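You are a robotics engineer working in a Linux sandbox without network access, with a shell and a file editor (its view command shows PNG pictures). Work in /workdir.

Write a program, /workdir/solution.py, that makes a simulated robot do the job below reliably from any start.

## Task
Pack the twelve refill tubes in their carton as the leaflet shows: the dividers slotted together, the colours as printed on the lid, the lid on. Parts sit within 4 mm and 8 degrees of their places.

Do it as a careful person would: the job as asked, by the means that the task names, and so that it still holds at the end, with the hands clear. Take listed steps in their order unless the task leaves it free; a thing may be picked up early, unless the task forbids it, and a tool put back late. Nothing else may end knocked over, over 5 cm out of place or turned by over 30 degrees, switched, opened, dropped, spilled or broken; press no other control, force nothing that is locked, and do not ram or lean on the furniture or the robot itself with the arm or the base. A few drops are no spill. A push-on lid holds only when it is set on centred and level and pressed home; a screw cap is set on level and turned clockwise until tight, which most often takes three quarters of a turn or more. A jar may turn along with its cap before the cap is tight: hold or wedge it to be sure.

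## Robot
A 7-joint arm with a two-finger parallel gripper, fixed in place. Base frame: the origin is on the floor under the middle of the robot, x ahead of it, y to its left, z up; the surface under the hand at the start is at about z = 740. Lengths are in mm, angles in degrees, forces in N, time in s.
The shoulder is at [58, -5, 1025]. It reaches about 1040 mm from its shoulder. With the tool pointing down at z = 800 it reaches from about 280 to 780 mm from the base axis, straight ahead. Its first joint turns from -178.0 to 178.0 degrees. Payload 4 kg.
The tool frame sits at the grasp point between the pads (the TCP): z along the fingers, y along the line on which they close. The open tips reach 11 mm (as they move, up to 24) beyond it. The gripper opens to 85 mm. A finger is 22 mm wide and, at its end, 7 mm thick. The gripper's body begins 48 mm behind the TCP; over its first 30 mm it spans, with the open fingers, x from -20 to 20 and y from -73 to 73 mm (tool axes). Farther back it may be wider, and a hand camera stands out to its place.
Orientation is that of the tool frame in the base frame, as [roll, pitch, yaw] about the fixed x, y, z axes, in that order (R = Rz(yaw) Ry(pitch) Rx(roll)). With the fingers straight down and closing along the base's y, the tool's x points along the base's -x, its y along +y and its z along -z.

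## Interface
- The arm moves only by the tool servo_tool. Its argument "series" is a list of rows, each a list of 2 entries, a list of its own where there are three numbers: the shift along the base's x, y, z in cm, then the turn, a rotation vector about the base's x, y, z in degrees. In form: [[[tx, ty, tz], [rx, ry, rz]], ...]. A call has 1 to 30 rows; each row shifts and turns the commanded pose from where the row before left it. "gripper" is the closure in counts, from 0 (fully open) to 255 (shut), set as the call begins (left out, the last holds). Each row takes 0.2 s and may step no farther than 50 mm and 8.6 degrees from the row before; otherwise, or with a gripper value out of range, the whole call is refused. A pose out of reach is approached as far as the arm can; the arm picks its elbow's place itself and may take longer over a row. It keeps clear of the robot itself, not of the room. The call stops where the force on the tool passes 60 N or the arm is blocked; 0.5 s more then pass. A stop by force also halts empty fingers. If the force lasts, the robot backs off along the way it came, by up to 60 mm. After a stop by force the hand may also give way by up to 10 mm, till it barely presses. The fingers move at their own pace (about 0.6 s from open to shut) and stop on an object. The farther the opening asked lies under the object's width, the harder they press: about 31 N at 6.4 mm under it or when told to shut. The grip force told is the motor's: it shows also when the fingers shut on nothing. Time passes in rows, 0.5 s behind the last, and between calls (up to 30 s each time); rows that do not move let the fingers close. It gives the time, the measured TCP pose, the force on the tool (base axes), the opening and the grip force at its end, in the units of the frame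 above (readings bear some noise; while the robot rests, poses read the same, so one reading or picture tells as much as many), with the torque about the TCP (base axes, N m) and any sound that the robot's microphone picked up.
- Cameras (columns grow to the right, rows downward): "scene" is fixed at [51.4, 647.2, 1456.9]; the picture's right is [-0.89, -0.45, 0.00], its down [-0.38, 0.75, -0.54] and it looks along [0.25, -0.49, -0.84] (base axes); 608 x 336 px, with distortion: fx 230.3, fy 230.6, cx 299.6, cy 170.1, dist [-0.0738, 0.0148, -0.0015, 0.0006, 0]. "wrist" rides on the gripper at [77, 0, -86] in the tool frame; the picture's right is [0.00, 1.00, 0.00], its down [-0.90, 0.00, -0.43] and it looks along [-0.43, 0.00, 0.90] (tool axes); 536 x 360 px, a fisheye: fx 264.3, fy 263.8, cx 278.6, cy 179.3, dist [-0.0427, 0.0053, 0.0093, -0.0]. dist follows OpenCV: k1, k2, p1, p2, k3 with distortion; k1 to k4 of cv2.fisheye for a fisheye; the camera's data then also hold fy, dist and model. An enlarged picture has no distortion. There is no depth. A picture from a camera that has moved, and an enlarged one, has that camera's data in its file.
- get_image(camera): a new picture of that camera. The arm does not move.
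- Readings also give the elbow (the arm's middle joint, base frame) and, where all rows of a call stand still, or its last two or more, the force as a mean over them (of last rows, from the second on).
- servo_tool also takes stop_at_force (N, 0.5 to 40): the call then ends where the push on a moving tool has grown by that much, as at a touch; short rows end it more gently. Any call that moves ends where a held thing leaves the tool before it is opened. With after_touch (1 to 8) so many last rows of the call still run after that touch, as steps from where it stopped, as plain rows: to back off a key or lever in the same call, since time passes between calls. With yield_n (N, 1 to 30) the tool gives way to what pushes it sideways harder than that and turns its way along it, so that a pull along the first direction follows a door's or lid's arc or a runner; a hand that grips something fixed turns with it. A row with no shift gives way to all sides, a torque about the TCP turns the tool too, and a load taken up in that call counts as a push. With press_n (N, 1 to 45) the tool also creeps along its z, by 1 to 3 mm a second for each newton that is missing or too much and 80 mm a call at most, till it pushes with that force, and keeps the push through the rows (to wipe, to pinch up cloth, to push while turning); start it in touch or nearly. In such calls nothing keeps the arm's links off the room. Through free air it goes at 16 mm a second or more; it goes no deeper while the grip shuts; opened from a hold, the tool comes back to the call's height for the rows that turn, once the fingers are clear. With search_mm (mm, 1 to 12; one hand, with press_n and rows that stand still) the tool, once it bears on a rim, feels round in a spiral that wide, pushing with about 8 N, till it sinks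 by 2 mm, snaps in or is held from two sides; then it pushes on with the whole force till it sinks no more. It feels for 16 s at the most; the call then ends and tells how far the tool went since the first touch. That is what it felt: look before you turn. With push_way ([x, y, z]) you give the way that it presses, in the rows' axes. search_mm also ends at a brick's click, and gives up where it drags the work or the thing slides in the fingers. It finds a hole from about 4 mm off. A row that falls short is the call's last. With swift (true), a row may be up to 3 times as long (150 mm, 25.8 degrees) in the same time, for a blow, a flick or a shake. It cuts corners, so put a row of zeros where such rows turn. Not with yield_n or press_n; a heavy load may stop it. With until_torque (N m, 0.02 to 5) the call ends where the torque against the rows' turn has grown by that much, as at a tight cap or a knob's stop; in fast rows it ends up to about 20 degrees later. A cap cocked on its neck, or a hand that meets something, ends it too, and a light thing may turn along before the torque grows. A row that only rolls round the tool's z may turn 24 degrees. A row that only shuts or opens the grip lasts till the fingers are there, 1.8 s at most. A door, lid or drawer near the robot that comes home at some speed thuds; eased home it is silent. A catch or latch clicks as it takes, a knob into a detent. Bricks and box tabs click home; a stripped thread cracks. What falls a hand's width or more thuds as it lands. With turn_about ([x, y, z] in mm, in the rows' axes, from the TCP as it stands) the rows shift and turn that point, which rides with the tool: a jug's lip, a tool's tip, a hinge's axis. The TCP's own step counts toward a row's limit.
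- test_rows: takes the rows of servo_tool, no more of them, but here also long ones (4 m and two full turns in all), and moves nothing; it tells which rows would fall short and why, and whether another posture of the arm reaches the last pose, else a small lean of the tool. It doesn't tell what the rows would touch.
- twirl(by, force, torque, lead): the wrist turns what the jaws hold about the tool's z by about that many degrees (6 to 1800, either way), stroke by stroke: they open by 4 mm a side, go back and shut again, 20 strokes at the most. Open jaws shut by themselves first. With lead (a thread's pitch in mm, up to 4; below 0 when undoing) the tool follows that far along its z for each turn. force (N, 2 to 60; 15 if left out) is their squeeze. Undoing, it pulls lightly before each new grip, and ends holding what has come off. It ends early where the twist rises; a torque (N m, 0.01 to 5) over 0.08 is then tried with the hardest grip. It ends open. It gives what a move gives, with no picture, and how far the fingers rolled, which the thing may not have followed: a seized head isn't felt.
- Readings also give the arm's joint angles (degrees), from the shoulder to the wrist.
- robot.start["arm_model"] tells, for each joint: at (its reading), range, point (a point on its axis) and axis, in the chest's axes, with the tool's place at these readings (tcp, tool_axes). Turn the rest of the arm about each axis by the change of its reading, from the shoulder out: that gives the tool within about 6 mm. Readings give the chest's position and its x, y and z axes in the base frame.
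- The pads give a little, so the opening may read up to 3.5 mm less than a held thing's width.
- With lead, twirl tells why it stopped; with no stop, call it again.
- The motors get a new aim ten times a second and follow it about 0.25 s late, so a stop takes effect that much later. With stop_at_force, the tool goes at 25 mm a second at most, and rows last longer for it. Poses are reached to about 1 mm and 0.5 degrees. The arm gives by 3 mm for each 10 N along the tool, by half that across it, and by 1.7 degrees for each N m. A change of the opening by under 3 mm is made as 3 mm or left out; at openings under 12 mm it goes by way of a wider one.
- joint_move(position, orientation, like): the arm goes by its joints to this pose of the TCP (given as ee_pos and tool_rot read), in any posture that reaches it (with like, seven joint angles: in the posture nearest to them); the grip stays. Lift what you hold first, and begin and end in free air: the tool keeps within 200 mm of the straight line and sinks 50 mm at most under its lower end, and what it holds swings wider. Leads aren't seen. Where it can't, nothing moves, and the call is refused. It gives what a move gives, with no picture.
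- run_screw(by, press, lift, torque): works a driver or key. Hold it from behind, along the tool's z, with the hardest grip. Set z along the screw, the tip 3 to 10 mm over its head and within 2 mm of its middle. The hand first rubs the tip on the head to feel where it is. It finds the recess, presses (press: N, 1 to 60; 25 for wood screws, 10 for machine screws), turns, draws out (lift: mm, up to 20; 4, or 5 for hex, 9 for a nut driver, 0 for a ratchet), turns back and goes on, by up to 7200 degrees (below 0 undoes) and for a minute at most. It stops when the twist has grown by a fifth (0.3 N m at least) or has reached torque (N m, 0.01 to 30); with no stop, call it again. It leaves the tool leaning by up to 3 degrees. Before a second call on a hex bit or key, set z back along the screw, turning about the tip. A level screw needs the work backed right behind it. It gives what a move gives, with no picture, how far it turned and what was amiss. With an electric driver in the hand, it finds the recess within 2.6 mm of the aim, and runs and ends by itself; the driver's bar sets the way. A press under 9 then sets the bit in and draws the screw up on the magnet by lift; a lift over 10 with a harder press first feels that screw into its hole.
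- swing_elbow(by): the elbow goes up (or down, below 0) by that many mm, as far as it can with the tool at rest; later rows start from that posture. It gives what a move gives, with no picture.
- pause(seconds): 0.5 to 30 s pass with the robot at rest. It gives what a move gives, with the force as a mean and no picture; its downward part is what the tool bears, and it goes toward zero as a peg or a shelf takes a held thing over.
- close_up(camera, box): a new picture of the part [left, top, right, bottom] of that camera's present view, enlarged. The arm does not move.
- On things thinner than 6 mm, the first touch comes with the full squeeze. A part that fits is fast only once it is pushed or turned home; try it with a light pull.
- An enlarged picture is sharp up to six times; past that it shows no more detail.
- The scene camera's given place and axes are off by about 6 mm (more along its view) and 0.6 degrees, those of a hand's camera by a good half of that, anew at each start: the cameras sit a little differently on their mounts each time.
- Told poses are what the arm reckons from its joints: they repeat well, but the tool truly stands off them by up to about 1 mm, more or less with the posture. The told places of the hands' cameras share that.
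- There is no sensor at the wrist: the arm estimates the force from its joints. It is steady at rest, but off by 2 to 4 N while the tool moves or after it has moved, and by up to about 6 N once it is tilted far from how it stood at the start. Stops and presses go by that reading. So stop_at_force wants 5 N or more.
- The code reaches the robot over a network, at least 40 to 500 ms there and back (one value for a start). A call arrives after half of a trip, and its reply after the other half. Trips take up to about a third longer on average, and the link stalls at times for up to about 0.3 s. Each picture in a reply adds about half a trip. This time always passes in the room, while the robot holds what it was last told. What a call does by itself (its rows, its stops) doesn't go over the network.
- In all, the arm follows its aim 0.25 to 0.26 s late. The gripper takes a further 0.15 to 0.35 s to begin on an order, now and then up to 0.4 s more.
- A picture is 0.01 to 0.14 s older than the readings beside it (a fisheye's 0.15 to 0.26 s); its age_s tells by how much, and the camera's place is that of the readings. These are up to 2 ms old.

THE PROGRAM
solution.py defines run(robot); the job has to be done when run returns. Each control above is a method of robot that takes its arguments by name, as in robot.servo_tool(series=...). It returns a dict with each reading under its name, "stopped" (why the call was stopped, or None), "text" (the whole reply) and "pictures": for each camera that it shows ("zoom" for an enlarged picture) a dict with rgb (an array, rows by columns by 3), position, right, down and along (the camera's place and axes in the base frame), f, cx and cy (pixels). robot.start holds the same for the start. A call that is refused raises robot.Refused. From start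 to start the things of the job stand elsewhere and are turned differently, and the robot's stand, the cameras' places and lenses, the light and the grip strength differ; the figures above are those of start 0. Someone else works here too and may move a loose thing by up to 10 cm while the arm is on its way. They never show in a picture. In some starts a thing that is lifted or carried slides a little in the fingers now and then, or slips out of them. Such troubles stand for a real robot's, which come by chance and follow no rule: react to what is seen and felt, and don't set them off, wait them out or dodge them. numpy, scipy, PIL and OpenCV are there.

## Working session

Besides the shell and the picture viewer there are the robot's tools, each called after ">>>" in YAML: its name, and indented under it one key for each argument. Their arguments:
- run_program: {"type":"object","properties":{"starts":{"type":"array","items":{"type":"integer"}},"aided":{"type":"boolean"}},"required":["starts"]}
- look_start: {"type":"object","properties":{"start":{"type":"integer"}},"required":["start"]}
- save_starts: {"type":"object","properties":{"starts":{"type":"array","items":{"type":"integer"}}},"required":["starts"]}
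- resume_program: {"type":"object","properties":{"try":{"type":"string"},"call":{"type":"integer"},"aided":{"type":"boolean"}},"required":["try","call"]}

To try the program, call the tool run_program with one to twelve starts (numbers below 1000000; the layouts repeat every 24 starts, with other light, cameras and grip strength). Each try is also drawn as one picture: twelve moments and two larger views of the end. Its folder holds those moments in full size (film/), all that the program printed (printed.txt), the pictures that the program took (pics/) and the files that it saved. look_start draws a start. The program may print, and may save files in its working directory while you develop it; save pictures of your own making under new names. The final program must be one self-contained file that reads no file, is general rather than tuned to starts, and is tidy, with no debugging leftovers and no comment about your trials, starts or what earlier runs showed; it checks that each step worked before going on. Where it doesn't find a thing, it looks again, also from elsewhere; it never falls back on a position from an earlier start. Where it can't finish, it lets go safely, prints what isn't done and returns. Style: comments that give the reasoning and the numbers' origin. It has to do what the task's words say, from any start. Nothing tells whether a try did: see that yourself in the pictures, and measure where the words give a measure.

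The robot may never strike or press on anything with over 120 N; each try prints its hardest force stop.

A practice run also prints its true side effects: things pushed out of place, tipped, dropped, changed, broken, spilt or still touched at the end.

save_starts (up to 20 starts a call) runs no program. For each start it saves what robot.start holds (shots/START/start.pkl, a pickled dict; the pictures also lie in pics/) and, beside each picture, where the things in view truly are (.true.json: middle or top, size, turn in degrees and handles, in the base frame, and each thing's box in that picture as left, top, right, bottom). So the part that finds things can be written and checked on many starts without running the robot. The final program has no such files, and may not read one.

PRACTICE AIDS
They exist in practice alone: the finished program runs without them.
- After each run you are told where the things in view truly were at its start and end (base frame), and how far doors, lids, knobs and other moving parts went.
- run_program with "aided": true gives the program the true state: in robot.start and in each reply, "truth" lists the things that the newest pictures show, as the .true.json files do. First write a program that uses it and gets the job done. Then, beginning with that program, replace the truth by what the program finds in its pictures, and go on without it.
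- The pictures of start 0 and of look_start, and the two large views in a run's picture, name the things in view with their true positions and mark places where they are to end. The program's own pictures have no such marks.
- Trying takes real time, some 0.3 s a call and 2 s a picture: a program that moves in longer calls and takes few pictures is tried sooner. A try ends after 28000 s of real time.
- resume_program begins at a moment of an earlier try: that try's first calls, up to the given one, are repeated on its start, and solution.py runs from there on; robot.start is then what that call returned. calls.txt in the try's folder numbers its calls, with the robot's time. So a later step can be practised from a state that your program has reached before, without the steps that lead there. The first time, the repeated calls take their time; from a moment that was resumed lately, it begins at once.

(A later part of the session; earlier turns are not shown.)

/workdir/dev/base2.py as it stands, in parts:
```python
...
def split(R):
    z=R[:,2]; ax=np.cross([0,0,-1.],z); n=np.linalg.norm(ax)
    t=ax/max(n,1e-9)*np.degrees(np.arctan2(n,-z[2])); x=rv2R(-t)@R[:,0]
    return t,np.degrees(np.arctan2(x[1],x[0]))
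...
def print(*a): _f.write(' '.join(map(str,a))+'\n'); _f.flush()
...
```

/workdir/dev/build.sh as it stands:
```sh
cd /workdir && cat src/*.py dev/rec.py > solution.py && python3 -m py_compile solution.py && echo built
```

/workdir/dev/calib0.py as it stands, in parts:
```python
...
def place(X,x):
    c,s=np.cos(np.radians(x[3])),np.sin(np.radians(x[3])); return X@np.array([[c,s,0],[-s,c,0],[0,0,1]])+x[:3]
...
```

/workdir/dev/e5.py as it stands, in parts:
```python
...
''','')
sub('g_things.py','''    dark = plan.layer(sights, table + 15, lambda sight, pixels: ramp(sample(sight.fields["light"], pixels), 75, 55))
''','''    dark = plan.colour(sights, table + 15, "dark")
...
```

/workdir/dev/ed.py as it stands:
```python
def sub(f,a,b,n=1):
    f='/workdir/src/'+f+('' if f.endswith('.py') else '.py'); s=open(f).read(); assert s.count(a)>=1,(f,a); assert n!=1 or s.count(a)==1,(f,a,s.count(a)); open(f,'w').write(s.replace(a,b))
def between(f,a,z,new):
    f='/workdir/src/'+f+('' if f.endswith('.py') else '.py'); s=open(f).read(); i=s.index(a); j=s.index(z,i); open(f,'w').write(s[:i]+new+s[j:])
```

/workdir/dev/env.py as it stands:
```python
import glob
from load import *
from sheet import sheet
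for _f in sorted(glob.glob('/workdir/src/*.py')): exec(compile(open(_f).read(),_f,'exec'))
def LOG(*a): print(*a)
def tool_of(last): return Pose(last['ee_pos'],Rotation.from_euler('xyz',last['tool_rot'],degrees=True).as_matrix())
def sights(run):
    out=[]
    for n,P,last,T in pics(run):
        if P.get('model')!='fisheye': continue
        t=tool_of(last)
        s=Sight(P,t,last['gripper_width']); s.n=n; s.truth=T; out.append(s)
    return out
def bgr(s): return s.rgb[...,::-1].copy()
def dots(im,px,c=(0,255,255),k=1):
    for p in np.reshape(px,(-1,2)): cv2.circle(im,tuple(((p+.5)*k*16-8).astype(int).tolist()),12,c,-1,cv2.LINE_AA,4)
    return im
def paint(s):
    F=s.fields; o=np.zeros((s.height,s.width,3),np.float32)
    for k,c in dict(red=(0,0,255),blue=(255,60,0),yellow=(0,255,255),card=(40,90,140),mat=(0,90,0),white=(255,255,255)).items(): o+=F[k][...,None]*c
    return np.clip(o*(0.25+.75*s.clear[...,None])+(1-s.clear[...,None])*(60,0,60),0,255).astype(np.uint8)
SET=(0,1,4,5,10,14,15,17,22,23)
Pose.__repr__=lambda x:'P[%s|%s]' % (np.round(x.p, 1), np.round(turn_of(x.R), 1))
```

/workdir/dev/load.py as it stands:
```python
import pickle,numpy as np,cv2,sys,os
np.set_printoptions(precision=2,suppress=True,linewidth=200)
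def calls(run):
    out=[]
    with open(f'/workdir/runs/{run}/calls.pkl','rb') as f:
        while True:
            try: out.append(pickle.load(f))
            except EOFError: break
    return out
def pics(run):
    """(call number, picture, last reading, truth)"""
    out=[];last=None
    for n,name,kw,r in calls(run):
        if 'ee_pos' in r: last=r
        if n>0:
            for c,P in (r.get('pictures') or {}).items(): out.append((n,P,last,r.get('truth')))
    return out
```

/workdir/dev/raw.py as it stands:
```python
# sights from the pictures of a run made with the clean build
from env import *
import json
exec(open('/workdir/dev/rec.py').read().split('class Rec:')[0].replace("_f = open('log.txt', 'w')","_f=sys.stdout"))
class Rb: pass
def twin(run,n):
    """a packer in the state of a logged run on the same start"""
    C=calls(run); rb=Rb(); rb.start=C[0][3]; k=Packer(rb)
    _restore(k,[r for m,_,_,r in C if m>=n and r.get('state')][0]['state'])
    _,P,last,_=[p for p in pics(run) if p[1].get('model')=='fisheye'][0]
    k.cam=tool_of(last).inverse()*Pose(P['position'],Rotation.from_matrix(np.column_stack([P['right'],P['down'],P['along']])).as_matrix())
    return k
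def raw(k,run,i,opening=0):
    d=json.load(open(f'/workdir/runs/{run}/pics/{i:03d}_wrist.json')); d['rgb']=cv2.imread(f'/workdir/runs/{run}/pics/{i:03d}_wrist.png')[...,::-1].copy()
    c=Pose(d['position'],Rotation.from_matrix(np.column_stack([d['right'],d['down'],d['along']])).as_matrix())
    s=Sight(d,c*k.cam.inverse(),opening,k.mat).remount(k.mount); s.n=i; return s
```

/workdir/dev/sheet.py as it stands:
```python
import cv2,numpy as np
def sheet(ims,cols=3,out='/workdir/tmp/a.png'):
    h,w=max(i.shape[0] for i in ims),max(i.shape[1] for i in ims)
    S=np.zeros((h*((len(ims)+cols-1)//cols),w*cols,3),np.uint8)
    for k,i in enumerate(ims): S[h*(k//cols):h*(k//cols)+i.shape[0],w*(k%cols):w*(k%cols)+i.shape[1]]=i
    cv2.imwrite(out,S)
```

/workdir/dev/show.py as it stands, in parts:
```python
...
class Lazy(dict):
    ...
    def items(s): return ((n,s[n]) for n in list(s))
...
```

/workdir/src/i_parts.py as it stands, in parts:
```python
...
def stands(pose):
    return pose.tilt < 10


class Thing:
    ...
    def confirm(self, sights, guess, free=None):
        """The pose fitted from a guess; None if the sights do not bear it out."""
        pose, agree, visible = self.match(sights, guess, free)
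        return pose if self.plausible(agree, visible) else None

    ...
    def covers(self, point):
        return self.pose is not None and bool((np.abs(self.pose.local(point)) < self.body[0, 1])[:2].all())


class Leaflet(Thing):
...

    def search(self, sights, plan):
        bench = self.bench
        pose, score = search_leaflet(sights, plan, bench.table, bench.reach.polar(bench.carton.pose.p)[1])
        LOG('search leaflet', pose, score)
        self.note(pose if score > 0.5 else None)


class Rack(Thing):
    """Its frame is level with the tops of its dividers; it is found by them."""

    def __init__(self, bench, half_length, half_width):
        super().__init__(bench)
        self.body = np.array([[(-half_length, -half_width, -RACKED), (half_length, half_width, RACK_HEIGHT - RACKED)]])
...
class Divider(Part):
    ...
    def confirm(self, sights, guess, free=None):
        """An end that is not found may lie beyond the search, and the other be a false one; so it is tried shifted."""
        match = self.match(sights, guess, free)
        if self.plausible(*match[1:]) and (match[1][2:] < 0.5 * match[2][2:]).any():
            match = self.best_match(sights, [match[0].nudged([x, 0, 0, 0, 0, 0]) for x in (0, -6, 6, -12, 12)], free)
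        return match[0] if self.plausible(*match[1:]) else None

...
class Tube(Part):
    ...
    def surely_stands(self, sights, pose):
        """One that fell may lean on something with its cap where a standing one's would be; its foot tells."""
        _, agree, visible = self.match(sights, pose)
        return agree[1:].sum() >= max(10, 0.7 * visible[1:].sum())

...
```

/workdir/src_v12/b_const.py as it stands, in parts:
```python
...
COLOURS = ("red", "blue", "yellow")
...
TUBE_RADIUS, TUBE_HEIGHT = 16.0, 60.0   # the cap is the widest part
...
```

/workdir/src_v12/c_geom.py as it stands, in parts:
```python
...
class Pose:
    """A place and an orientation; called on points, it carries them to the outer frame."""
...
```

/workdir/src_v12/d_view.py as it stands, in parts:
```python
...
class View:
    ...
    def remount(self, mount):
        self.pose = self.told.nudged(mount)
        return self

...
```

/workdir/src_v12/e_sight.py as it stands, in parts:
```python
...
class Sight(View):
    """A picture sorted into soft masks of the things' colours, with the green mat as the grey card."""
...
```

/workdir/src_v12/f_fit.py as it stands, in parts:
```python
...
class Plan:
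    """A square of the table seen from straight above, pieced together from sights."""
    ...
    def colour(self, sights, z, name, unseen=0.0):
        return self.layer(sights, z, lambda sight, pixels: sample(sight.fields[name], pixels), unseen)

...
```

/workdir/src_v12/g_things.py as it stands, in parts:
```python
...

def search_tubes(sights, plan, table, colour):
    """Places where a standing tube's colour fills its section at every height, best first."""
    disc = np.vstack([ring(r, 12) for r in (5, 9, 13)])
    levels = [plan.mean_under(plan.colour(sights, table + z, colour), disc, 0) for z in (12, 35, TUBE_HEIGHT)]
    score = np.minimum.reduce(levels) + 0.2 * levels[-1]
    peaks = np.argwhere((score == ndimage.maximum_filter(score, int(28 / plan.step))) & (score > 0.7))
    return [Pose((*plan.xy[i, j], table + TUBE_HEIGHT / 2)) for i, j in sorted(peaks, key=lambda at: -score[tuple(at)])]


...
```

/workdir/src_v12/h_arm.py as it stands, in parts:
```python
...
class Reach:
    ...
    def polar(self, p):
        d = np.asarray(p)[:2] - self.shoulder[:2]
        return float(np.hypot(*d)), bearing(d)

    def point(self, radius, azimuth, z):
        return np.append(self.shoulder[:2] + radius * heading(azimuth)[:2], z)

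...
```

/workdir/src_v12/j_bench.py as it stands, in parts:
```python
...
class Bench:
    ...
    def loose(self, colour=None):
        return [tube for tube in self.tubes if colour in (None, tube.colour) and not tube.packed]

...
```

View /workdir/tmp/a.png

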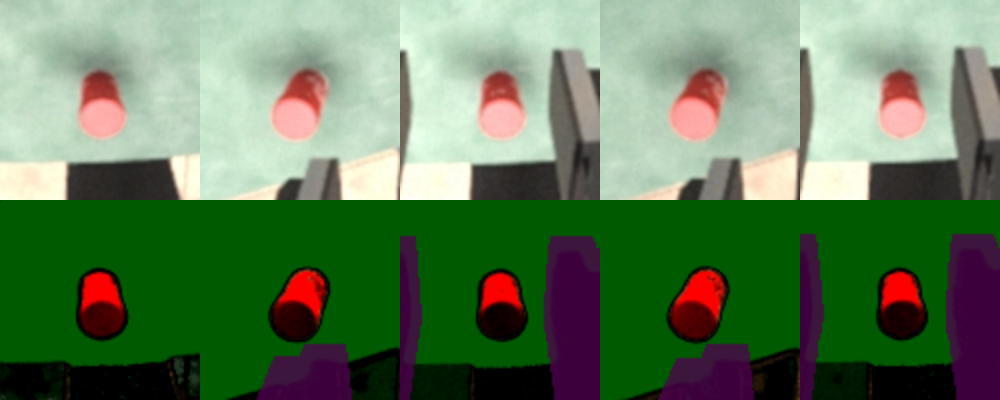

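```bash
cd /workdir/dev; cat > /tmp/e.py <<'EOF'
from ed import *
sub('g_things','''def search_tubes(sights, plan, table, colour):
    """Places where a standing tube's colour fills its section at every height, best first."""''','''def search_tubes(sights, plan, table, colour, least):
    """Places where a standing tube's colour fills its section at every height, as (score, pose), best first."""''')
sub('g_things','''& (score > 0.7))
    return [Pose((*plan.xy[i, j], table + TUBE_HEIGHT / 2)) for i, j in sorted(peaks, key=lambda at: -score[tuple(at)])]''','''& (score > least))
    places = [(score[i, j], Pose((*plan.xy[i, j], table + TUBE_HEIGHT / 2))) for i, j in peaks]
    return sorted(places, key=lambda place: -place[0])''')
sub('i_parts','''    def search(self, sights, plan):
        """Brings all loose tubes of this colour up to date, as far as the sights show the plan's square."""
        bench = self.bench
        tubes = [tube for tube in bench.loose(self.colour) if tube is not bench.held]
        # The lid's dots and a lying tube can look like a standing one.
        blinds = [bench.carton, bench.lid]
        lying = [tube.pose.p for tube in tubes if tube.known and not stands(tube.pose)]
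        found = [self.confirm(sights, guess) for guess in search_tubes(sights, plan, bench.table, self.colour)
                 if not any(thing.known and thing.covers(guess.p) for thing in blinds)
                 and all(np.linalg.norm(guess.p - p) > 45 for p in lying)]
        found, unseen = [pose for pose in found if pose], []
        for tube in tubes:''','''    def standing(self, sights, plan, tubes):
        """Where tubes like these show upright; the lid's dots and a lying tube can look like that too. Glare
        can bleach a cap and halve the score, so while one is missing a faint place counts if its foot shows."""
        bench, clear, found = self.bench, 0.7, []
        least = clear if all(tube.known for tube in tubes) else clear / 2
        lying = [tube.pose.p for tube in tubes if tube.known and not stands(tube.pose)]
        for score, guess in search_tubes(sights, plan, bench.table, self.colour, least):
            if (any(thing.known and thing.covers(guess.p) for thing in (bench.carton, bench.lid))
                    or any(np.linalg.norm(guess.p - p) < 45 for p in lying)):
                continue
            pose = self.confirm(sights, guess)
            if (pose and all(np.linalg.norm(pose.p - other.p) > 25 for other in found)
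                    and (score > clear or self.surely_stands(sights, pose))):
                found.append(pose)
        return found

    def search(self, sights, plan):
        """Brings all loose tubes of this colour up to date, as far as the sights show the plan's square."""
        tubes = [tube for tube in self.bench.loose(self.colour) if tube is not self.bench.held]
        found, unseen = self.standing(sights, plan, tubes), []
        for tube in tubes:''')
EOF
PYTHONPATH=. python3 /tmp/e.py; cat > t94.py <<'EOF'
from raw import *
import env,raw as RW,re,os
from multiprocessing import Pool
cv2.setNumThreads(1)
def one(run):
  try:
    env.LOG=RW.LOG=lambda *a:None
    import io,contextlib
    with contextlib.redirect_stdout(io.StringIO()): k=twin(run,24)
    b=k.bench; C=calls(run)
    true={c:[] for c in COLOURS}
    for n,_,_,r in C:
        S=r.get('state')
        if S:
            for i,t in enumerate(S['things'][6:18]):
                if t[0] and t[1] and t[0][0][2]<b.table+31.5 and len(true[COLOURS[i//4]])<400: true[COLOURS[i//4]].append(t[0][0])
        for t in r.get('truth') or []:
            if 'refill' in t['name'] and n<22: true[t['name'].split()[0]].append(t['centre'])
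        if n>22: true={c:list({tuple(np.round(p)) for p in v}) for c,v in true.items()}
    S=[Sight(P,tool_of(last),last['gripper_width'],k.mat).remount(k.mount) for n,P,last,T in pics(run) if P.get('model')=='fisheye' and 0<n<22]
    good=0; bad=[]
    for grp in [[s] for s in S[1:7]]+[S[1:5],S]:
        mid=grp[-1].pose.p if len(grp)<5 else k.reach.point(600,k.reach.polar(b.carton.pose.p)[1],0)
        plan=Plan(mid,450 if len(grp)<5 else 600,2.5)
        for t in b.tubes[::4]:
            class U: known=False
            class K: known=True; pose=Pose((0,0,0))
            strong=t.standing(grp,plan,[K]); allf=t.standing(grp,plan,[U])
            for p in allf:
                d=np.linalg.norm(np.array(true[t.colour])[:,:2]-p.p[:2],axis=1).min()
                weak=all(np.linalg.norm(p.p-q.p)>1 for q in strong)
                if weak and d<15: good+=1
                if d>=15: bad.append(f"{'WEAK' if weak else 'strong'}:{t.colour[0]}{np.round(p.p[:2]).astype(int).tolist()}d{d:.0f}n{len(grp)}")
    return f'{run} weak-true {good} '+' '.join(bad)
  except Exception as e: return f'{run} ERR {e!r}'
runs=[os.path.basename(r) for r in sorted(glob.glob('/workdir/runs/08[145]_start*'))]
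print('\n'.join(Pool(os.cpu_count()).map(one,runs,1)))
EOF
nproc; time python3 t94.py 2>&1 | grep -v ^mount | cut -c1-220
```

```text
2
081_start300 weak-true 1 
081_start301 weak-true 1 
081_start303 weak-true 0 strong:r[601, 327]d39n1
081_start304 weak-true 1 
081_start305 weak-true 0 
081_start306 weak-true 1 
081_start310 weak-true 3 
081_start311 weak-true 2 
084_start312 weak-true 0 
084_start314 weak-true 1 
084_start317 weak-true 1 
084_start319 weak-true 1 strong:y[669, 114]d17n1
084_start322 weak-true 0 
084_start325 weak-true 1 
084_start330 weak-true 0 
084_start335 weak-true 7 
085_start312 weak-true 0 
085_start335 weak-true 8 
085_start336 weak-true 0 
085_start337 weak-true 0 
085_start338 weak-true 0 
085_start339 weak-true 1 
085_start340 weak-true 0 strong:y[669, 141]d24n1
085_start341 weak-true 2 strong:y[663, -287]d32n1
085_start342 weak-true 3 
085_start343 weak-true 1 
085_start344 weak-true 0 
085_start359 weak-true 2 
real	2m10.842s
user	4m9.774s
sys	0m4.057s
```

>>> save_starts:
  starts: [400,401,402,403,404,405,406,407,408,409,410,411,412,413,414,415,416,417,418,419]

```text
shots/400: start.pkl, pics/000_scene.true.json, pics/000_wrist.true.json
shots/401: start.pkl, pics/000_scene.true.json, pics/000_wrist.true.json
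shots/402: start.pkl, pics/000_scene.true.json, pics/000_wrist.true.json
shots/403: start.pkl, pics/000_scene.true.json, pics/000_wrist.true.json
shots/404: start.pkl, pics/000_scene.true.json, pics/000_wrist.true.json
shots/405: start.pkl, pics/000_scene.true.json, pics/000_wrist.true.json
shots/406: start.pkl, pics/000_scene.true.json, pics/000_wrist.true.json
shots/407: start.pkl, pics/000_scene.true.json, pics/000_wrist.true.json
shots/408: start.pkl, pics/000_scene.true.json, pics/000_wrist.true.json
shots/409: start.pkl, pics/000_scene.true.json, pics/000_wrist.true.json
shots/410: start.pkl, pics/000_scene.true.json, pics/000_wrist.true.json
shots/411: start.pkl, pics/000_scene.true.json, pics/000_wrist.true.json
shots/412: start.pkl, pics/000_scene.true.json, pics/000_wrist.true.json
shots/413: start.pkl, pics/000_scene.true.json, pics/000_wrist.true.json
shots/414: start.pkl, pics/000_scene.true.json, pics/000_wrist.true.json
shots/415: start.pkl, pics/000_scene.true.json, pics/000_wrist.true.json
shots/416: start.pkl, pics/000_scene.true.json, pics/000_wrist.true.json
shots/417: start.pkl, pics/000_scene.true.json, pics/000_wrist.true.json
shots/418: start.pkl, pics/000_scene.true.json, pics/000_wrist.true.json
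shots/419: start.pkl, pics/000_scene.true.json, pics/000_wrist.true.json
```

```bash
cd /workdir; ls shots | wc -l; ls shots/400 shots/400/pics
```

```text
44
shots/400:
pics
start.pkl

shots/400/pics:
000_scene.json
000_scene.png
000_scene.true.json
000_wrist.json
000_wrist.png
000_wrist.true.json
```

>>> save_starts:
  starts: [420,421,422,423,424,425,426,427,428,429,430,431,432,433,434,435,436,437,438,439]

```text
shots/420: start.pkl, pics/000_scene.true.json, pics/000_wrist.true.json
shots/421: start.pkl, pics/000_scene.true.json, pics/000_wrist.true.json
shots/422: start.pkl, pics/000_scene.true.json, pics/000_wrist.true.json
shots/423: start.pkl, pics/000_scene.true.json, pics/000_wrist.true.json
shots/424: start.pkl, pics/000_scene.true.json, pics/000_wrist.true.json
shots/425: start.pkl, pics/000_scene.true.json, pics/000_wrist.true.json
shots/426: start.pkl, pics/000_scene.true.json, pics/000_wrist.true.json
shots/427: start.pkl, pics/000_scene.true.json, pics/000_wrist.true.json
shots/428: start.pkl, pics/000_scene.true.json, pics/000_wrist.true.json
shots/429: start.pkl, pics/000_scene.true.json, pics/000_wrist.true.json
shots/430: start.pkl, pics/000_scene.true.json, pics/000_wrist.true.json
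shots/431: start.pkl, pics/000_scene.true.json, pics/000_wrist.true.json
shots/432: start.pkl, pics/000_scene.true.json, pics/000_wrist.true.json
shots/433: start.pkl, pics/000_scene.true.json, pics/000_wrist.true.json
shots/434: start.pkl, pics/000_scene.true.json, pics/000_wrist.true.json
shots/435: start.pkl, pics/000_scene.true.json, pics/000_wrist.true.json
shots/436: start.pkl, pics/000_scene.true.json, pics/000_wrist.true.json
shots/437: start.pkl, pics/000_scene.true.json, pics/000_wrist.true.json
shots/438: start.pkl, pics/000_scene.true.json, pics/000_wrist.true.json
shots/439: start.pkl, pics/000_scene.true.json, pics/000_wrist.true.json
```

>>> save_starts:
  starts: [440,441,442,443,444,445,446,447,448,449,450,451,452,453,454,455,456,457,458,459]

```text
shots/440: start.pkl, pics/000_scene.true.json, pics/000_wrist.true.json
shots/441: start.pkl, pics/000_scene.true.json, pics/000_wrist.true.json
shots/442: start.pkl, pics/000_scene.true.json, pics/000_wrist.true.json
shots/443: start.pkl, pics/000_scene.true.json, pics/000_wrist.true.json
shots/444: start.pkl, pics/000_scene.true.json, pics/000_wrist.true.json
shots/445: start.pkl, pics/000_scene.true.json, pics/000_wrist.true.json
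shots/446: start.pkl, pics/000_scene.true.json, pics/000_wrist.true.json
shots/447: start.pkl, pics/000_scene.true.json, pics/000_wrist.true.json
shots/448: start.pkl, pics/000_scene.true.json, pics/000_wrist.true.json
shots/449: start.pkl, pics/000_scene.true.json, pics/000_wrist.true.json
shots/450: start.pkl, pics/000_scene.true.json, pics/000_wrist.true.json
shots/451: start.pkl, pics/000_scene.true.json, pics/000_wrist.true.json
shots/452: start.pkl, pics/000_scene.true.json, pics/000_wrist.true.json
shots/453: start.pkl, pics/000_scene.true.json, pics/000_wrist.true.json
shots/454: start.pkl, pics/000_scene.true.json, pics/000_wrist.true.json
shots/455: start.pkl, pics/000_scene.true.json, pics/000_wrist.true.json
shots/456: start.pkl, pics/000_scene.true.json, pics/000_wrist.true.json
shots/457: start.pkl, pics/000_scene.true.json, pics/000_wrist.true.json
shots/458: start.pkl, pics/000_scene.true.json, pics/000_wrist.true.json
shots/459: start.pkl, pics/000_scene.true.json, pics/000_wrist.true.json
```

>>> save_starts:
  starts: [460,461,462,463,464,465,466,467,468,469,470,471,472,473,474,475,476,477,478,479]

```text
shots/460: start.pkl, pics/000_scene.true.json, pics/000_wrist.true.json
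shots/461: start.pkl, pics/000_scene.true.json, pics/000_wrist.true.json
shots/462: start.pkl, pics/000_scene.true.json, pics/000_wrist.true.json
shots/463: start.pkl, pics/000_scene.true.json, pics/000_wrist.true.json
shots/464: start.pkl, pics/000_scene.true.json, pics/000_wrist.true.json
shots/465: start.pkl, pics/000_scene.true.json, pics/000_wrist.true.json
shots/466: start.pkl, pics/000_scene.true.json, pics/000_wrist.true.json
shots/467: start.pkl, pics/000_scene.true.json, pics/000_wrist.true.json
shots/468: start.pkl, pics/000_scene.true.json, pics/000_wrist.true.json
shots/469: start.pkl, pics/000_scene.true.json, pics/000_wrist.true.json
shots/470: start.pkl, pics/000_scene.true.json, pics/000_wrist.true.json
shots/471: start.pkl, pics/000_scene.true.json, pics/000_wrist.true.json
shots/472: start.pkl, pics/000_scene.true.json, pics/000_wrist.true.json
shots/473: start.pkl, pics/000_scene.true.json, pics/000_wrist.true.json
shots/474: start.pkl, pics/000_scene.true.json, pics/000_wrist.true.json
shots/475: start.pkl, pics/000_scene.true.json, pics/000_wrist.true.json
shots/476: start.pkl, pics/000_scene.true.json, pics/000_wrist.true.json
shots/477: start.pkl, pics/000_scene.true.json, pics/000_wrist.true.json
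shots/478: start.pkl, pics/000_scene.true.json, pics/000_wrist.true.json
shots/479: start.pkl, pics/000_scene.true.json, pics/000_wrist.true.json
```

>>> save_starts:
  starts: [480,481,482,483,484,485,486,487,488,489,490,491,492,493,494,495,496,497,498,499]

```text
shots/480: start.pkl, pics/000_scene.true.json, pics/000_wrist.true.json
shots/481: start.pkl, pics/000_scene.true.json, pics/000_wrist.true.json
shots/482: start.pkl, pics/000_scene.true.json, pics/000_wrist.true.json
shots/483: start.pkl, pics/000_scene.true.json, pics/000_wrist.true.json
shots/484: start.pkl, pics/000_scene.true.json, pics/000_wrist.true.json
shots/485: start.pkl, pics/000_scene.true.json, pics/000_wrist.true.json
shots/486: start.pkl, pics/000_scene.true.json, pics/000_wrist.true.json
shots/487: start.pkl, pics/000_scene.true.json, pics/000_wrist.true.json
shots/488: start.pkl, pics/000_scene.true.json, pics/000_wrist.true.json
shots/489: start.pkl, pics/000_scene.true.json, pics/000_wrist.true.json
shots/490: start.pkl, pics/000_scene.true.json, pics/000_wrist.true.json
shots/491: start.pkl, pics/000_scene.true.json, pics/000_wrist.true.json
shots/492: start.pkl, pics/000_scene.true.json, pics/000_wrist.true.json
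shots/493: start.pkl, pics/000_scene.true.json, pics/000_wrist.true.json
shots/494: start.pkl, pics/000_scene.true.json, pics/000_wrist.true.json
shots/495: start.pkl, pics/000_scene.true.json, pics/000_wrist.true.json
shots/496: start.pkl, pics/000_scene.true.json, pics/000_wrist.true.json
shots/497: start.pkl, pics/000_scene.true.json, pics/000_wrist.true.json
shots/498: start.pkl, pics/000_scene.true.json, pics/000_wrist.true.json
shots/499: start.pkl, pics/000_scene.true.json, pics/000_wrist.true.json
```

```bash
cd /workdir/dev; cat > t95.py <<'EOF'
import glob,cv2,numpy as np,re
def feat(f):
    im=cv2.imread(f)[...,::-1].copy(); h,s,v=np.moveaxis(cv2.cvtColor(im,cv2.COLOR_RGB2HSV),-1,0)
    g=(h>38)&(h<100)&(s>20)&(s<160)&(v>45)
    if g.sum()<1500: return None
    m=np.median(im[g],0); gr=im.astype(np.float32).mean(-1); ge=cv2.erode(g.astype(np.uint8),np.ones((5,5)))>0
    noise=np.median(np.abs(gr-cv2.GaussianBlur(gr,(0,0),1.5))[ge])/m.mean()*100 if ge.any() else 0
    g1=cv2.GaussianBlur(gr,(0,0),0.7); a=np.hypot(*np.gradient(g1)); b=np.hypot(*np.gradient(cv2.GaussianBlur(gr,(0,0),2.5)))
    return [m.mean(),m[0]/m[1],m[2]/m[1],noise,np.percentile(a,99.5)/np.percentile(b,99.5)]
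new={s:feat(f'/workdir/shots/{s}/pics/000_wrist.png') for s in range(400,500)}
old={int(f.split('start')[1].split('/')[0]):feat(f) for f in glob.glob('/workdir/runs/0[78]*_start*/pics/000_wrist.png') if re.search(r'/(077|082|083|084|085)_',f)}
print('no mat',[s for s,f in new.items() if not f]); new={s:f for s,f in new.items() if f}; old={s:f for s,f in old.items() if f}
for i,n in enumerate(('bright','r/g','b/g','noise','sharp')):
    o=sorted(old,key=lambda s:old[s][i]); w=sorted(new,key=lambda s:new[s][i])
    F=lambda D,L:' '.join(f'{s}:{D[s][i]:.2f}' for s in L)
    print(n,'| run',F(old,o[:2]+o[-3:]),'| new low',F(new,w[:3]),'high',F(new,w[-5:]))
print(old.get(335))
EOF
python3 t95.py
```

```text
no mat []
bright | run 359:84.00 1065:91.00 1032:151.67 339:158.33 335:167.00 | new low 482:74.33 445:79.33 423:87.67 high 465:135.33 426:136.00 441:137.00 453:138.00 430:139.00
r/g | run 317:0.72 322:0.73 335:0.84 1065:0.84 1061:0.86 | new low 409:0.67 420:0.71 413:0.72 high 449:0.82 407:0.83 432:0.83 455:0.84 473:0.85
b/g | run 1041:0.80 1054:0.81 338:0.94 322:0.95 1062:0.97 | new low 460:0.81 489:0.82 495:0.82 high 456:0.95 413:0.95 425:0.95 409:0.96 420:1.02
noise | run 1049:0.48 1053:0.51 341:1.33 312:1.34 1051:1.44 | new low 415:0.45 466:0.45 472:0.47 high 427:1.24 482:1.25 444:1.30 485:1.32 423:1.39
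sharp | run 1038:1.76 1058:1.80 341:2.43 336:2.43 1054:2.52 | new low 487:1.79 458:1.80 457:1.80 high 404:2.54 409:2.55 476:2.61 429:2.63 443:2.65
[np.float64(167.0), np.float64(0.8378378378378378), np.float64(0.8702702702702703), np.float64(0.6755714644928892), np.float32(1.9441006)]
```

```bash
cd /workdir; cp -r src src_v13; sh dev/build.sh
```

```text
built
```

>>> run_program:
  starts: [335,482,445,409,420,430,473,443,423,487]
  aided: true

```text
start 335: the program ran to its end; ended at 663 s after 363 calls; force stops 0; side effects: none; picture: runs/091_start335/film.png
truly, at the start (base frame, mm): tube carton middle [460.0, -511.0, 775.0], turned 177.0 degrees; short divider middle [764.0, -343.0, 770.0], turned -99.0 degrees; short divider middle [732.0, -338.0, 770.0], turned -99.0 degrees; short divider middle [701.0, -333.0, 770.0], turned -99.0 degrees; short divider middle [669.0, -329.0, 770.0], turned -99.0 degrees; short divider middle [637.0, -324.0, 770.0], turned -99.0 degrees; long divider middle [759.0, -443.0, 770.0], turned 177.0 degrees; red refill tube middle [35.0, -308.0, 770.0], turned 4.0 degrees; blue refill tube middle [43.0, -496.0, 770.0], turned 25.0 degrees; yellow refill tube middle [384.0, -403.0, 770.0], turned 143.0 degrees; yellow refill tube middle [173.0, -564.0, 770.0], turned 4.0 degrees; red refill tube middle [175.0, -492.0, 770.0], turned -179.0 degrees; blue refill tube middle [215.0, -376.0, 770.0], turned -77.0 degrees; blue refill tube middle [280.0, -454.0, 770.0], turned -63.0 degrees; red refill tube middle [115.0, -410.0, 770.0], turned 66.0 degrees; yellow refill tube middle [554.0, -294.0, 770.0], turned -33.0 degrees
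truly, at the end (base frame, mm): tube carton middle [460.0, -510.0, 775.0], turned 177.0 degrees; tube carton lid middle [460.0, -511.0, 812.0], turned 177.0 degrees; leaflet middle [405.0, -765.0, 873.0], turned 178.0 degrees; short divider holder middle [705.0, -334.0, 752.0], turned -100.0 degrees; long divider holder middle [759.0, -443.0, 752.0], turned 177.0 degrees
Packed.

start 482: the program ran to its end; ended at 708 s after 362 calls; force stops 0; side effects: none; picture: runs/091_start482/film.png
truly, at the start (base frame, mm): tube carton middle [337.0, 457.0, 775.0], turned -153.0 degrees; short divider middle [38.0, 594.0, 770.0], turned 62.0 degrees; short divider middle [66.0, 579.0, 770.0], turned 62.0 degrees; short divider middle [95.0, 564.0, 770.0], turned 62.0 degrees; short divider middle [123.0, 549.0, 770.0], turned 62.0 degrees; short divider middle [151.0, 534.0, 770.0], turned 62.0 degrees; long divider middle [167.0, 666.0, 770.0], turned -62.0 degrees; red refill tube middle [540.0, 82.0, 770.0], turned -49.0 degrees; blue refill tube middle [642.0, 224.0, 770.0], turned 83.0 degrees; yellow refill tube middle [601.0, 10.0, 770.0], turned 14.0 degrees; yellow refill tube middle [616.0, 300.0, 770.0], turned -100.0 degrees; red refill tube middle [559.0, 151.0, 770.0], turned 19.0 degrees; blue refill tube middle [652.0, 374.0, 770.0], turned -129.0 degrees; blue refill tube middle [434.0, 294.0, 770.0], turned -87.0 degrees; red refill tube middle [374.0, 254.0, 770.0], turned -25.0 degrees; yellow refill tube middle [715.0, 302.0, 770.0], turned -60.0 degrees
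truly, at the end (base frame, mm): tube carton middle [336.0, 458.0, 775.0], turned -153.0 degrees; tube carton lid middle [337.0, 458.0, 812.0], turned -153.0 degrees; long divider holder middle [167.0, 666.0, 752.0], turned -62.0 degrees; short divider holder middle [93.0, 564.0, 752.0], turned 62.0 degrees; leaflet middle [675.0, 616.0, 873.0], turned -53.0 degrees
Again: the fingers closed to 0 mm on the lid
Packed.

start 445: the program ran to its end; ended at 659 s after 335 calls; force stops 0; side effects: none; picture: runs/091_start445/film.png
truly, at the start (base frame, mm): tube carton middle [346.0, 582.0, 775.0], turned -54.0 degrees; short divider middle [-80.0, 689.0, 770.0], turned 42.0 degrees; short divider middle [-59.0, 665.0, 770.0], turned 42.0 degrees; short divider middle [-37.0, 641.0, 770.0], turned 42.0 degrees; short divider middle [-16.0, 617.0, 770.0], turned 42.0 degrees; short divider middle [5.0, 593.0, 770.0], turned 42.0 degrees; long divider middle [85.0, 656.0, 770.0], turned -34.0 degrees; red refill tube middle [363.0, 388.0, 770.0], turned -134.0 degrees; blue refill tube middle [389.0, 323.0, 770.0], turned -52.0 degrees; yellow refill tube middle [691.0, 411.0, 770.0], turned -17.0 degrees; yellow refill tube middle [533.0, 130.0, 770.0], turned -84.0 degrees; red refill tube middle [588.0, 404.0, 770.0], turned 161.0 degrees; blue refill tube middle [478.0, 424.0, 770.0], turned 93.0 degrees; blue refill tube middle [651.0, 289.0, 770.0], turned 32.0 degrees; red refill tube middle [247.0, 341.0, 770.0], turned -151.0 degrees; yellow refill tube middle [467.0, 212.0, 770.0], turned 130.0 degrees
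truly, at the end (base frame, mm): tube carton middle [346.0, 584.0, 775.0], turned -55.0 degrees; tube carton lid middle [346.0, 583.0, 812.0], turned -55.0 degrees; leaflet middle [534.0, 705.0, 873.0], turned -51.0 degrees; long divider holder middle [85.0, 655.0, 752.0], turned -35.0 degrees; short divider holder middle [-37.0, 640.0, 752.0], turned 41.0 degrees
Packed.

start 409: the program ran to its end; ended at 618 s after 339 calls; force stops 0; side effects: none; picture: runs/091_start409/film.png
truly, at the start (base frame, mm): tube carton middle [350.0, 545.0, 775.0], turned -42.0 degrees; short divider middle [-44.0, 734.0, 770.0], turned 39.0 degrees; short divider middle [-24.0, 709.0, 770.0], turned 39.0 degrees; short divider middle [-4.0, 684.0, 770.0], turned 39.0 degrees; short divider middle [17.0, 660.0, 770.0], turned 39.0 degrees; short divider middle [37.0, 635.0, 770.0], turned 39.0 degrees; long divider middle [94.0, 766.0, 770.0], turned -43.0 degrees; red refill tube middle [357.0, 687.0, 770.0], turned -10.0 degrees; blue refill tube middle [643.0, 442.0, 770.0], turned 38.0 degrees; yellow refill tube middle [333.0, 420.0, 770.0], turned -151.0 degrees; yellow refill tube middle [534.0, 501.0, 770.0], turned 7.0 degrees; red refill tube middle [698.0, 312.0, 770.0], turned -7.0 degrees; blue refill tube middle [181.0, 541.0, 770.0], turned -157.0 degrees; blue refill tube middle [234.0, 414.0, 770.0], turned 69.0 degrees; red refill tube middle [301.0, 342.0, 770.0], turned 154.0 degrees; yellow refill tube middle [621.0, 212.0, 770.0], turned -41.0 degrees
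truly, at the end (base frame, mm): tube carton middle [350.0, 548.0, 775.0], turned -42.0 degrees; tube carton lid middle [351.0, 549.0, 812.0], turned -42.0 degrees; leaflet middle [490.0, 825.0, 873.0], turned -56.0 degrees; long divider holder middle [94.0, 766.0, 752.0], turned -42.0 degrees; short divider holder middle [-4.0, 684.0, 752.0], turned 39.0 degrees
Packed.

start 420: the program ran to its end; ended at 594 s after 345 calls; force stops 0; side effects: none; picture: runs/091_start420/film.png
truly, at the start (base frame, mm): tube carton middle [437.0, 413.0, 775.0], turned -47.0 degrees; short divider middle [94.0, 551.0, 770.0], turned 34.0 degrees; short divider middle [112.0, 525.0, 770.0], turned 34.0 degrees; short divider middle [130.0, 498.0, 770.0], turned 34.0 degrees; short divider middle [148.0, 472.0, 770.0], turned 34.0 degrees; short divider middle [166.0, 445.0, 770.0], turned 34.0 degrees; long divider middle [185.0, 601.0, 770.0], turned -47.0 degrees; red refill tube middle [447.0, 561.0, 770.0], turned -65.0 degrees; blue refill tube middle [593.0, 261.0, 770.0], turned 108.0 degrees; yellow refill tube middle [236.0, 325.0, 770.0], turned -115.0 degrees; yellow refill tube middle [784.0, 89.0, 770.0], turned -166.0 degrees; red refill tube middle [621.0, 191.0, 770.0], turned 14.0 degrees; blue refill tube middle [538.0, 483.0, 770.0], turned 68.0 degrees; blue refill tube middle [370.0, 199.0, 770.0], turned -25.0 degrees; red refill tube middle [619.0, 401.0, 770.0], turned 35.0 degrees; yellow refill tube middle [273.0, 437.0, 770.0], turned 172.0 degrees
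truly, at the end (base frame, mm): tube carton middle [441.0, 411.0, 775.0], turned -46.0 degrees; tube carton lid middle [440.0, 410.0, 812.0], turned -46.0 degrees; leaflet middle [621.0, 640.0, 873.0], turned -49.0 degrees; long divider holder middle [185.0, 601.0, 752.0], turned -47.0 degrees; short divider holder middle [130.0, 498.0, 752.0], turned 34.0 degrees
Again: the yellow tube slipped out of the fingers
Packed.

start 430: the program ran to its end; ended at 632 s after 358 calls; force stops 0; side effects: none; picture: runs/091_start430/film.png
truly, at the start (base frame, mm): tube carton middle [525.0, 465.0, 775.0], turned 128.0 degrees; short divider middle [90.0, 618.0, 770.0], turned 58.0 degrees; short divider middle [117.0, 601.0, 770.0], turned 58.0 degrees; short divider middle [144.0, 584.0, 770.0], turned 58.0 degrees; short divider middle [171.0, 567.0, 770.0], turned 58.0 degrees; short divider middle [198.0, 550.0, 770.0], turned 58.0 degrees; long divider middle [271.0, 617.0, 770.0], turned -43.0 degrees; red refill tube middle [422.0, 611.0, 770.0], turned -143.0 degrees; blue refill tube middle [656.0, 324.0, 770.0], turned -34.0 degrees; yellow refill tube middle [285.0, 501.0, 770.0], turned -68.0 degrees; yellow refill tube middle [726.0, 141.0, 770.0], turned 87.0 degrees; red refill tube middle [440.0, 263.0, 770.0], turned 35.0 degrees; blue refill tube middle [704.0, 217.0, 770.0], turned -104.0 degrees; blue refill tube middle [624.0, 172.0, 770.0], turned 157.0 degrees; red refill tube middle [691.0, 27.0, 770.0], turned 103.0 degrees; yellow refill tube middle [354.0, 421.0, 770.0], turned 40.0 degrees
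truly, at the end (base frame, mm): tube carton lid middle [528.0, 465.0, 812.0], turned -52.0 degrees; leaflet middle [753.0, 655.0, 873.0], turned -48.0 degrees; long divider holder middle [271.0, 617.0, 752.0], turned -43.0 degrees; short divider holder middle [145.0, 583.0, 752.0], turned 57.0 degrees
Again: the short divider missed its place, 65 mm short of home
Packed.

start 473: the program ran to its end; ended at 692 s after 338 calls; force stops 0; side effects: none; picture: runs/091_start473/film.png
truly, at the start (base frame, mm): tube carton middle [393.0, 527.0, 775.0], turned 49.0 degrees; short divider middle [81.0, 633.0, 770.0], turned 45.0 degrees; short divider middle [103.0, 610.0, 770.0], turned 45.0 degrees; short divider middle [126.0, 587.0, 770.0], turned 45.0 degrees; short divider middle [148.0, 565.0, 770.0], turned 45.0 degrees; short divider middle [171.0, 542.0, 770.0], turned 45.0 degrees; long divider middle [171.0, 684.0, 770.0], turned -45.0 degrees; red refill tube middle [564.0, 515.0, 770.0], turned 135.0 degrees; blue refill tube middle [501.0, 414.0, 770.0], turned 130.0 degrees; yellow refill tube middle [566.0, 375.0, 770.0], turned 31.0 degrees; yellow refill tube middle [496.0, 188.0, 770.0], turned -34.0 degrees; red refill tube middle [546.0, 288.0, 770.0], turned 29.0 degrees; blue refill tube middle [396.0, 261.0, 770.0], turned 172.0 degrees; blue refill tube middle [655.0, 227.0, 770.0], turned 19.0 degrees; red refill tube middle [437.0, 216.0, 770.0], turned 1.0 degrees; yellow refill tube middle [320.0, 346.0, 770.0], turned -12.0 degrees
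truly, at the end (base frame, mm): tube carton middle [395.0, 531.0, 775.0], turned 50.0 degrees; tube carton lid middle [395.0, 532.0, 812.0], turned -130.0 degrees; long divider holder middle [171.0, 684.0, 752.0], turned -44.0 degrees; short divider holder middle [125.0, 588.0, 752.0], turned 45.0 degrees; leaflet middle [695.0, 632.0, 873.0], turned -39.0 degrees
Packed.

start 443: the program ran to its end; ended at 633 s after 370 calls; force stops 0; side effects: none; picture: runs/091_start443/film.png
truly, at the start (base frame, mm): tube carton middle [359.0, 405.0, 775.0], turned -46.0 degrees; short divider middle [-39.0, 571.0, 770.0], turned 43.0 degrees; short divider middle [-17.0, 548.0, 770.0], turned 43.0 degrees; short divider middle [5.0, 525.0, 770.0], turned 43.0 degrees; short divider middle [27.0, 501.0, 770.0], turned 43.0 degrees; short divider middle [49.0, 478.0, 770.0], turned 43.0 degrees; long divider middle [62.0, 602.0, 770.0], turned -40.0 degrees; red refill tube middle [524.0, 139.0, 770.0], turned -174.0 degrees; blue refill tube middle [319.0, 209.0, 770.0], turned -31.0 degrees; yellow refill tube middle [224.0, 407.0, 770.0], turned -46.0 degrees; yellow refill tube middle [515.0, 16.0, 770.0], turned -4.0 degrees; red refill tube middle [613.0, 219.0, 770.0], turned -86.0 degrees; blue refill tube middle [274.0, 255.0, 770.0], turned 50.0 degrees; blue refill tube middle [464.0, 448.0, 770.0], turned -12.0 degrees; red refill tube middle [517.0, 238.0, 770.0], turned -114.0 degrees; yellow refill tube middle [644.0, 289.0, 770.0], turned -138.0 degrees
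truly, at the end (base frame, mm): tube carton middle [362.0, 407.0, 775.0], turned -45.0 degrees; tube carton lid middle [363.0, 407.0, 812.0], turned 135.0 degrees; leaflet middle [590.0, 569.0, 873.0], turned -50.0 degrees; long divider holder middle [62.0, 602.0, 752.0], turned -40.0 degrees; short divider holder middle [4.0, 524.0, 752.0], turned 43.0 degrees
Packed.

start 423: the program ran to its end; ended at 658 s after 377 calls; force stops 0; side effects: none; picture: runs/091_start423/film.png
truly, at the start (base frame, mm): tube carton middle [335.0, 505.0, 775.0], turned -42.0 degrees; short divider middle [18.0, 572.0, 770.0], turned 54.0 degrees; short divider middle [43.0, 553.0, 770.0], turned 54.0 degrees; short divider middle [69.0, 534.0, 770.0], turned 54.0 degrees; short divider middle [95.0, 516.0, 770.0], turned 54.0 degrees; short divider middle [121.0, 497.0, 770.0], turned 54.0 degrees; long divider middle [53.0, 698.0, 770.0], turned -51.0 degrees; red refill tube middle [517.0, 378.0, 770.0], turned -107.0 degrees; blue refill tube middle [506.0, 189.0, 770.0], turned -67.0 degrees; yellow refill tube middle [653.0, 143.0, 770.0], turned 50.0 degrees; yellow refill tube middle [488.0, 323.0, 770.0], turned 125.0 degrees; red refill tube middle [265.0, 417.0, 770.0], turned -11.0 degrees; blue refill tube middle [243.0, 303.0, 770.0], turned 138.0 degrees; blue refill tube middle [496.0, 485.0, 770.0], turned -11.0 degrees; red refill tube middle [640.0, 309.0, 770.0], turned 20.0 degrees; yellow refill tube middle [383.0, 306.0, 770.0], turned -160.0 degrees
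truly, at the end (base frame, mm): tube carton lid middle [338.0, 504.0, 812.0], turned -42.0 degrees; leaflet middle [545.0, 703.0, 873.0], turned -52.0 degrees; short divider holder middle [72.0, 532.0, 752.0], turned 52.0 degrees; long divider holder middle [54.0, 699.0, 752.0], turned -51.0 degrees
Again: the short divider slipped out of the fingers
Again: the short divider slipped out of the fingers
Packed.

start 487: the program ran to its end; ended at 707 s after 345 calls; force stops 0; side effects: none; picture: runs/091_start487/film.png
truly, at the start (base frame, mm): tube carton middle [335.0, 497.0, 775.0], turned -56.0 degrees; short divider middle [32.0, 581.0, 770.0], turned 30.0 degrees; short divider middle [48.0, 553.0, 770.0], turned 30.0 degrees; short divider middle [64.0, 526.0, 770.0], turned 30.0 degrees; short divider middle [81.0, 498.0, 770.0], turned 30.0 degrees; short divider middle [97.0, 471.0, 770.0], turned 30.0 degrees; long divider middle [66.0, 684.0, 770.0], turned -47.0 degrees; red refill tube middle [256.0, 326.0, 770.0], turned -139.0 degrees; blue refill tube middle [617.0, 234.0, 770.0], turned -178.0 degrees; yellow refill tube middle [529.0, 277.0, 770.0], turned -167.0 degrees; yellow refill tube middle [538.0, 385.0, 770.0], turned 29.0 degrees; red refill tube middle [319.0, 211.0, 770.0], turned 108.0 degrees; blue refill tube middle [607.0, 404.0, 770.0], turned -104.0 degrees; blue refill tube middle [332.0, 327.0, 770.0], turned -69.0 degrees; red refill tube middle [445.0, 118.0, 770.0], turned 34.0 degrees; yellow refill tube middle [490.0, 556.0, 770.0], turned -48.0 degrees
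truly, at the end (base frame, mm): tube carton lid middle [336.0, 497.0, 812.0], turned 124.0 degrees; leaflet middle [529.0, 734.0, 873.0], turned -46.0 degrees; short divider holder middle [65.0, 524.0, 752.0], turned 30.0 degrees; long divider holder middle [66.0, 684.0, 752.0], turned -47.0 degrees
Packed.
```

```bash
cd /workdir; ls; ls src dev | head -100; cat dev/clean.py; cat dev/resume.py; cat dev/build.sh
```

```text
__pycache__
dev
exp
pics
runs
shots
solution.py
src
src_v1
src_v10
src_v11
src_v12
src_v13
src_v2
src_v3
src_v4
src_v5
src_v6
src_v7
src_v8
src_v9
start0
tmp
dev:
base0.py
base1.py
base2.py
build.sh
calib0.py
cam0.py
clean.py
drop.py
drop1.py
drop2.py
e1.py
e2.py
e3.py
e4.py
e5.py
ed.py
ends.py
env.py
far.py
final.py
final_1.py
final_2.py
final_3.py
final_4.py
h1.sh
h2.sh
h3.sh
lidput.py
load.py
meas.py
meas2.py
meas3.py
mont.py
multi.py
orth.py
p1.py
p2.py
p3.py
p4.py
raw.py
rawsheet.py
rec.py
res1040.py
resume.py
sheet.py
show.py
show2.py
slide.py
slips.py
st.sh
story.py
story.sh
survey_run.py
t1.py
t10.py
t11.py
t12.py
t13.py
t2.py
t20.py
t21.py
t22.py
t3.py
t4.py
t40.py
t41.py
t42.py
t5.py
t50.py
t51.py
t52.py
t53.py
t54.py
t55.py
t56.py
t57.py
t58.py
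t6.py
t60.py
t61.py
t62.py
t63.py
t64.py
t65.py
t66.py
t67.py
t7.py
t70.py
t71.py
t72.py
t73.py
t74.py
t75.py
t76.py
t77.py
t78.py
t79.py
t8.py
t80.py
# clean.py: src -> solution.py without any development line
import re,glob,ast
parts=[]
for f in sorted(glob.glob('/workdir/src/*.py')):
    L=open(f).read().strip('\n').split('\n')
    L=[l for l in L if not re.match(r'\s*(if .*: )?LOG\(',l)]
    parts.append('\n'.join(L))
src='\n\n\n'.join(parts)+'\n'
assert 'LOG' not in src
open('/workdir/solution.py','w').write(src)
T=ast.parse(src)
loads={n.id for n in ast.walk(T) if isinstance(n,ast.Name) and isinstance(n.ctx,ast.Load)}|{n.attr for n in ast.walk(T) if isinstance(n,ast.Attribute) and isinstance(n.ctx,ast.Load)}
for n in ast.walk(T):
    if isinstance(n,(ast.FunctionDef,ast.ClassDef)) and n.name not in loads and not n.name.startswith('__') and n.name!='run': print('unused def',n.name)
    if isinstance(n,(ast.Import,ast.ImportFrom)):
        for a in n.names:
            if (a.asname or a.name) not in loads: print('unused import',a.name)
    if isinstance(n,ast.Attribute) and isinstance(n.ctx,ast.Store) and n.attr not in loads: print('unused attr',n.attr,n.lineno)
    if isinstance(n,ast.Name) and isinstance(n.ctx,ast.Store) and n.id not in loads and n.id!='_': print('unused name',n.id,n.lineno)
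    if isinstance(n,ast.FunctionDef):
        st={m.id for m in ast.walk(n) if isinstance(m,ast.Name) and isinstance(m.ctx,ast.Store)}
        ld={m.id for m in ast.walk(n) if isinstance(m,ast.Name) and isinstance(m.ctx,ast.Load)}
        for v in st-ld-{'_'}: print('unused local',n.name,v)
lines=src.split('\n'); print(len(lines),'lines;',sum(len(l)>120 for l in lines),'over 120;',sum(l!=l.rstrip() for l in lines),'trailing')
# resume.py RUN CALL [hook.py]: builds a solution.py that goes on from that call with the program's state of then
from load import *
import sys,os
run,n=sys.argv[1],int(sys.argv[2]); C=calls(run); os.system('sh /workdir/dev/build.sh')
S=[r for m,_,_,r in C if m==n][0]['state']; st=C[0][3]
if 'arm_model' not in st: st=calls(open(f'/workdir/runs/{run}/solution.py').read().split('#ORIGIN ')[1].split()[0])[0][3]; 
last=[r for m,_,_,r in C if m<=n and 'ee_pos' in r][-1]
keep={k:st[k] for k in ('arm_model','chest position','chest axes')}
keep.update({k:last[k] for k in ('ee_pos','tool_rot','gripper_width','joint angles','elbow','contact_force')})
hook=open(sys.argv[3]).read() if len(sys.argv)>3 else ''
open('/workdir/solution.py','a').write(f'''
#ORIGIN {run}
_S={S!r}
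_rec=Rec.__init__
def _r(s,robot): _rec(s,robot); s.start=dict({keep!r},**robot.start)
Rec.__init__=_r
def HOOK(k): pass
{hook}
def _survey(k): _restore(k,_S); HOOK(k)
Packer.survey=_survey
''')
cd /workdir && cat src/*.py dev/rec.py > solution.py && python3 -m py_compile solution.py && echo built
```

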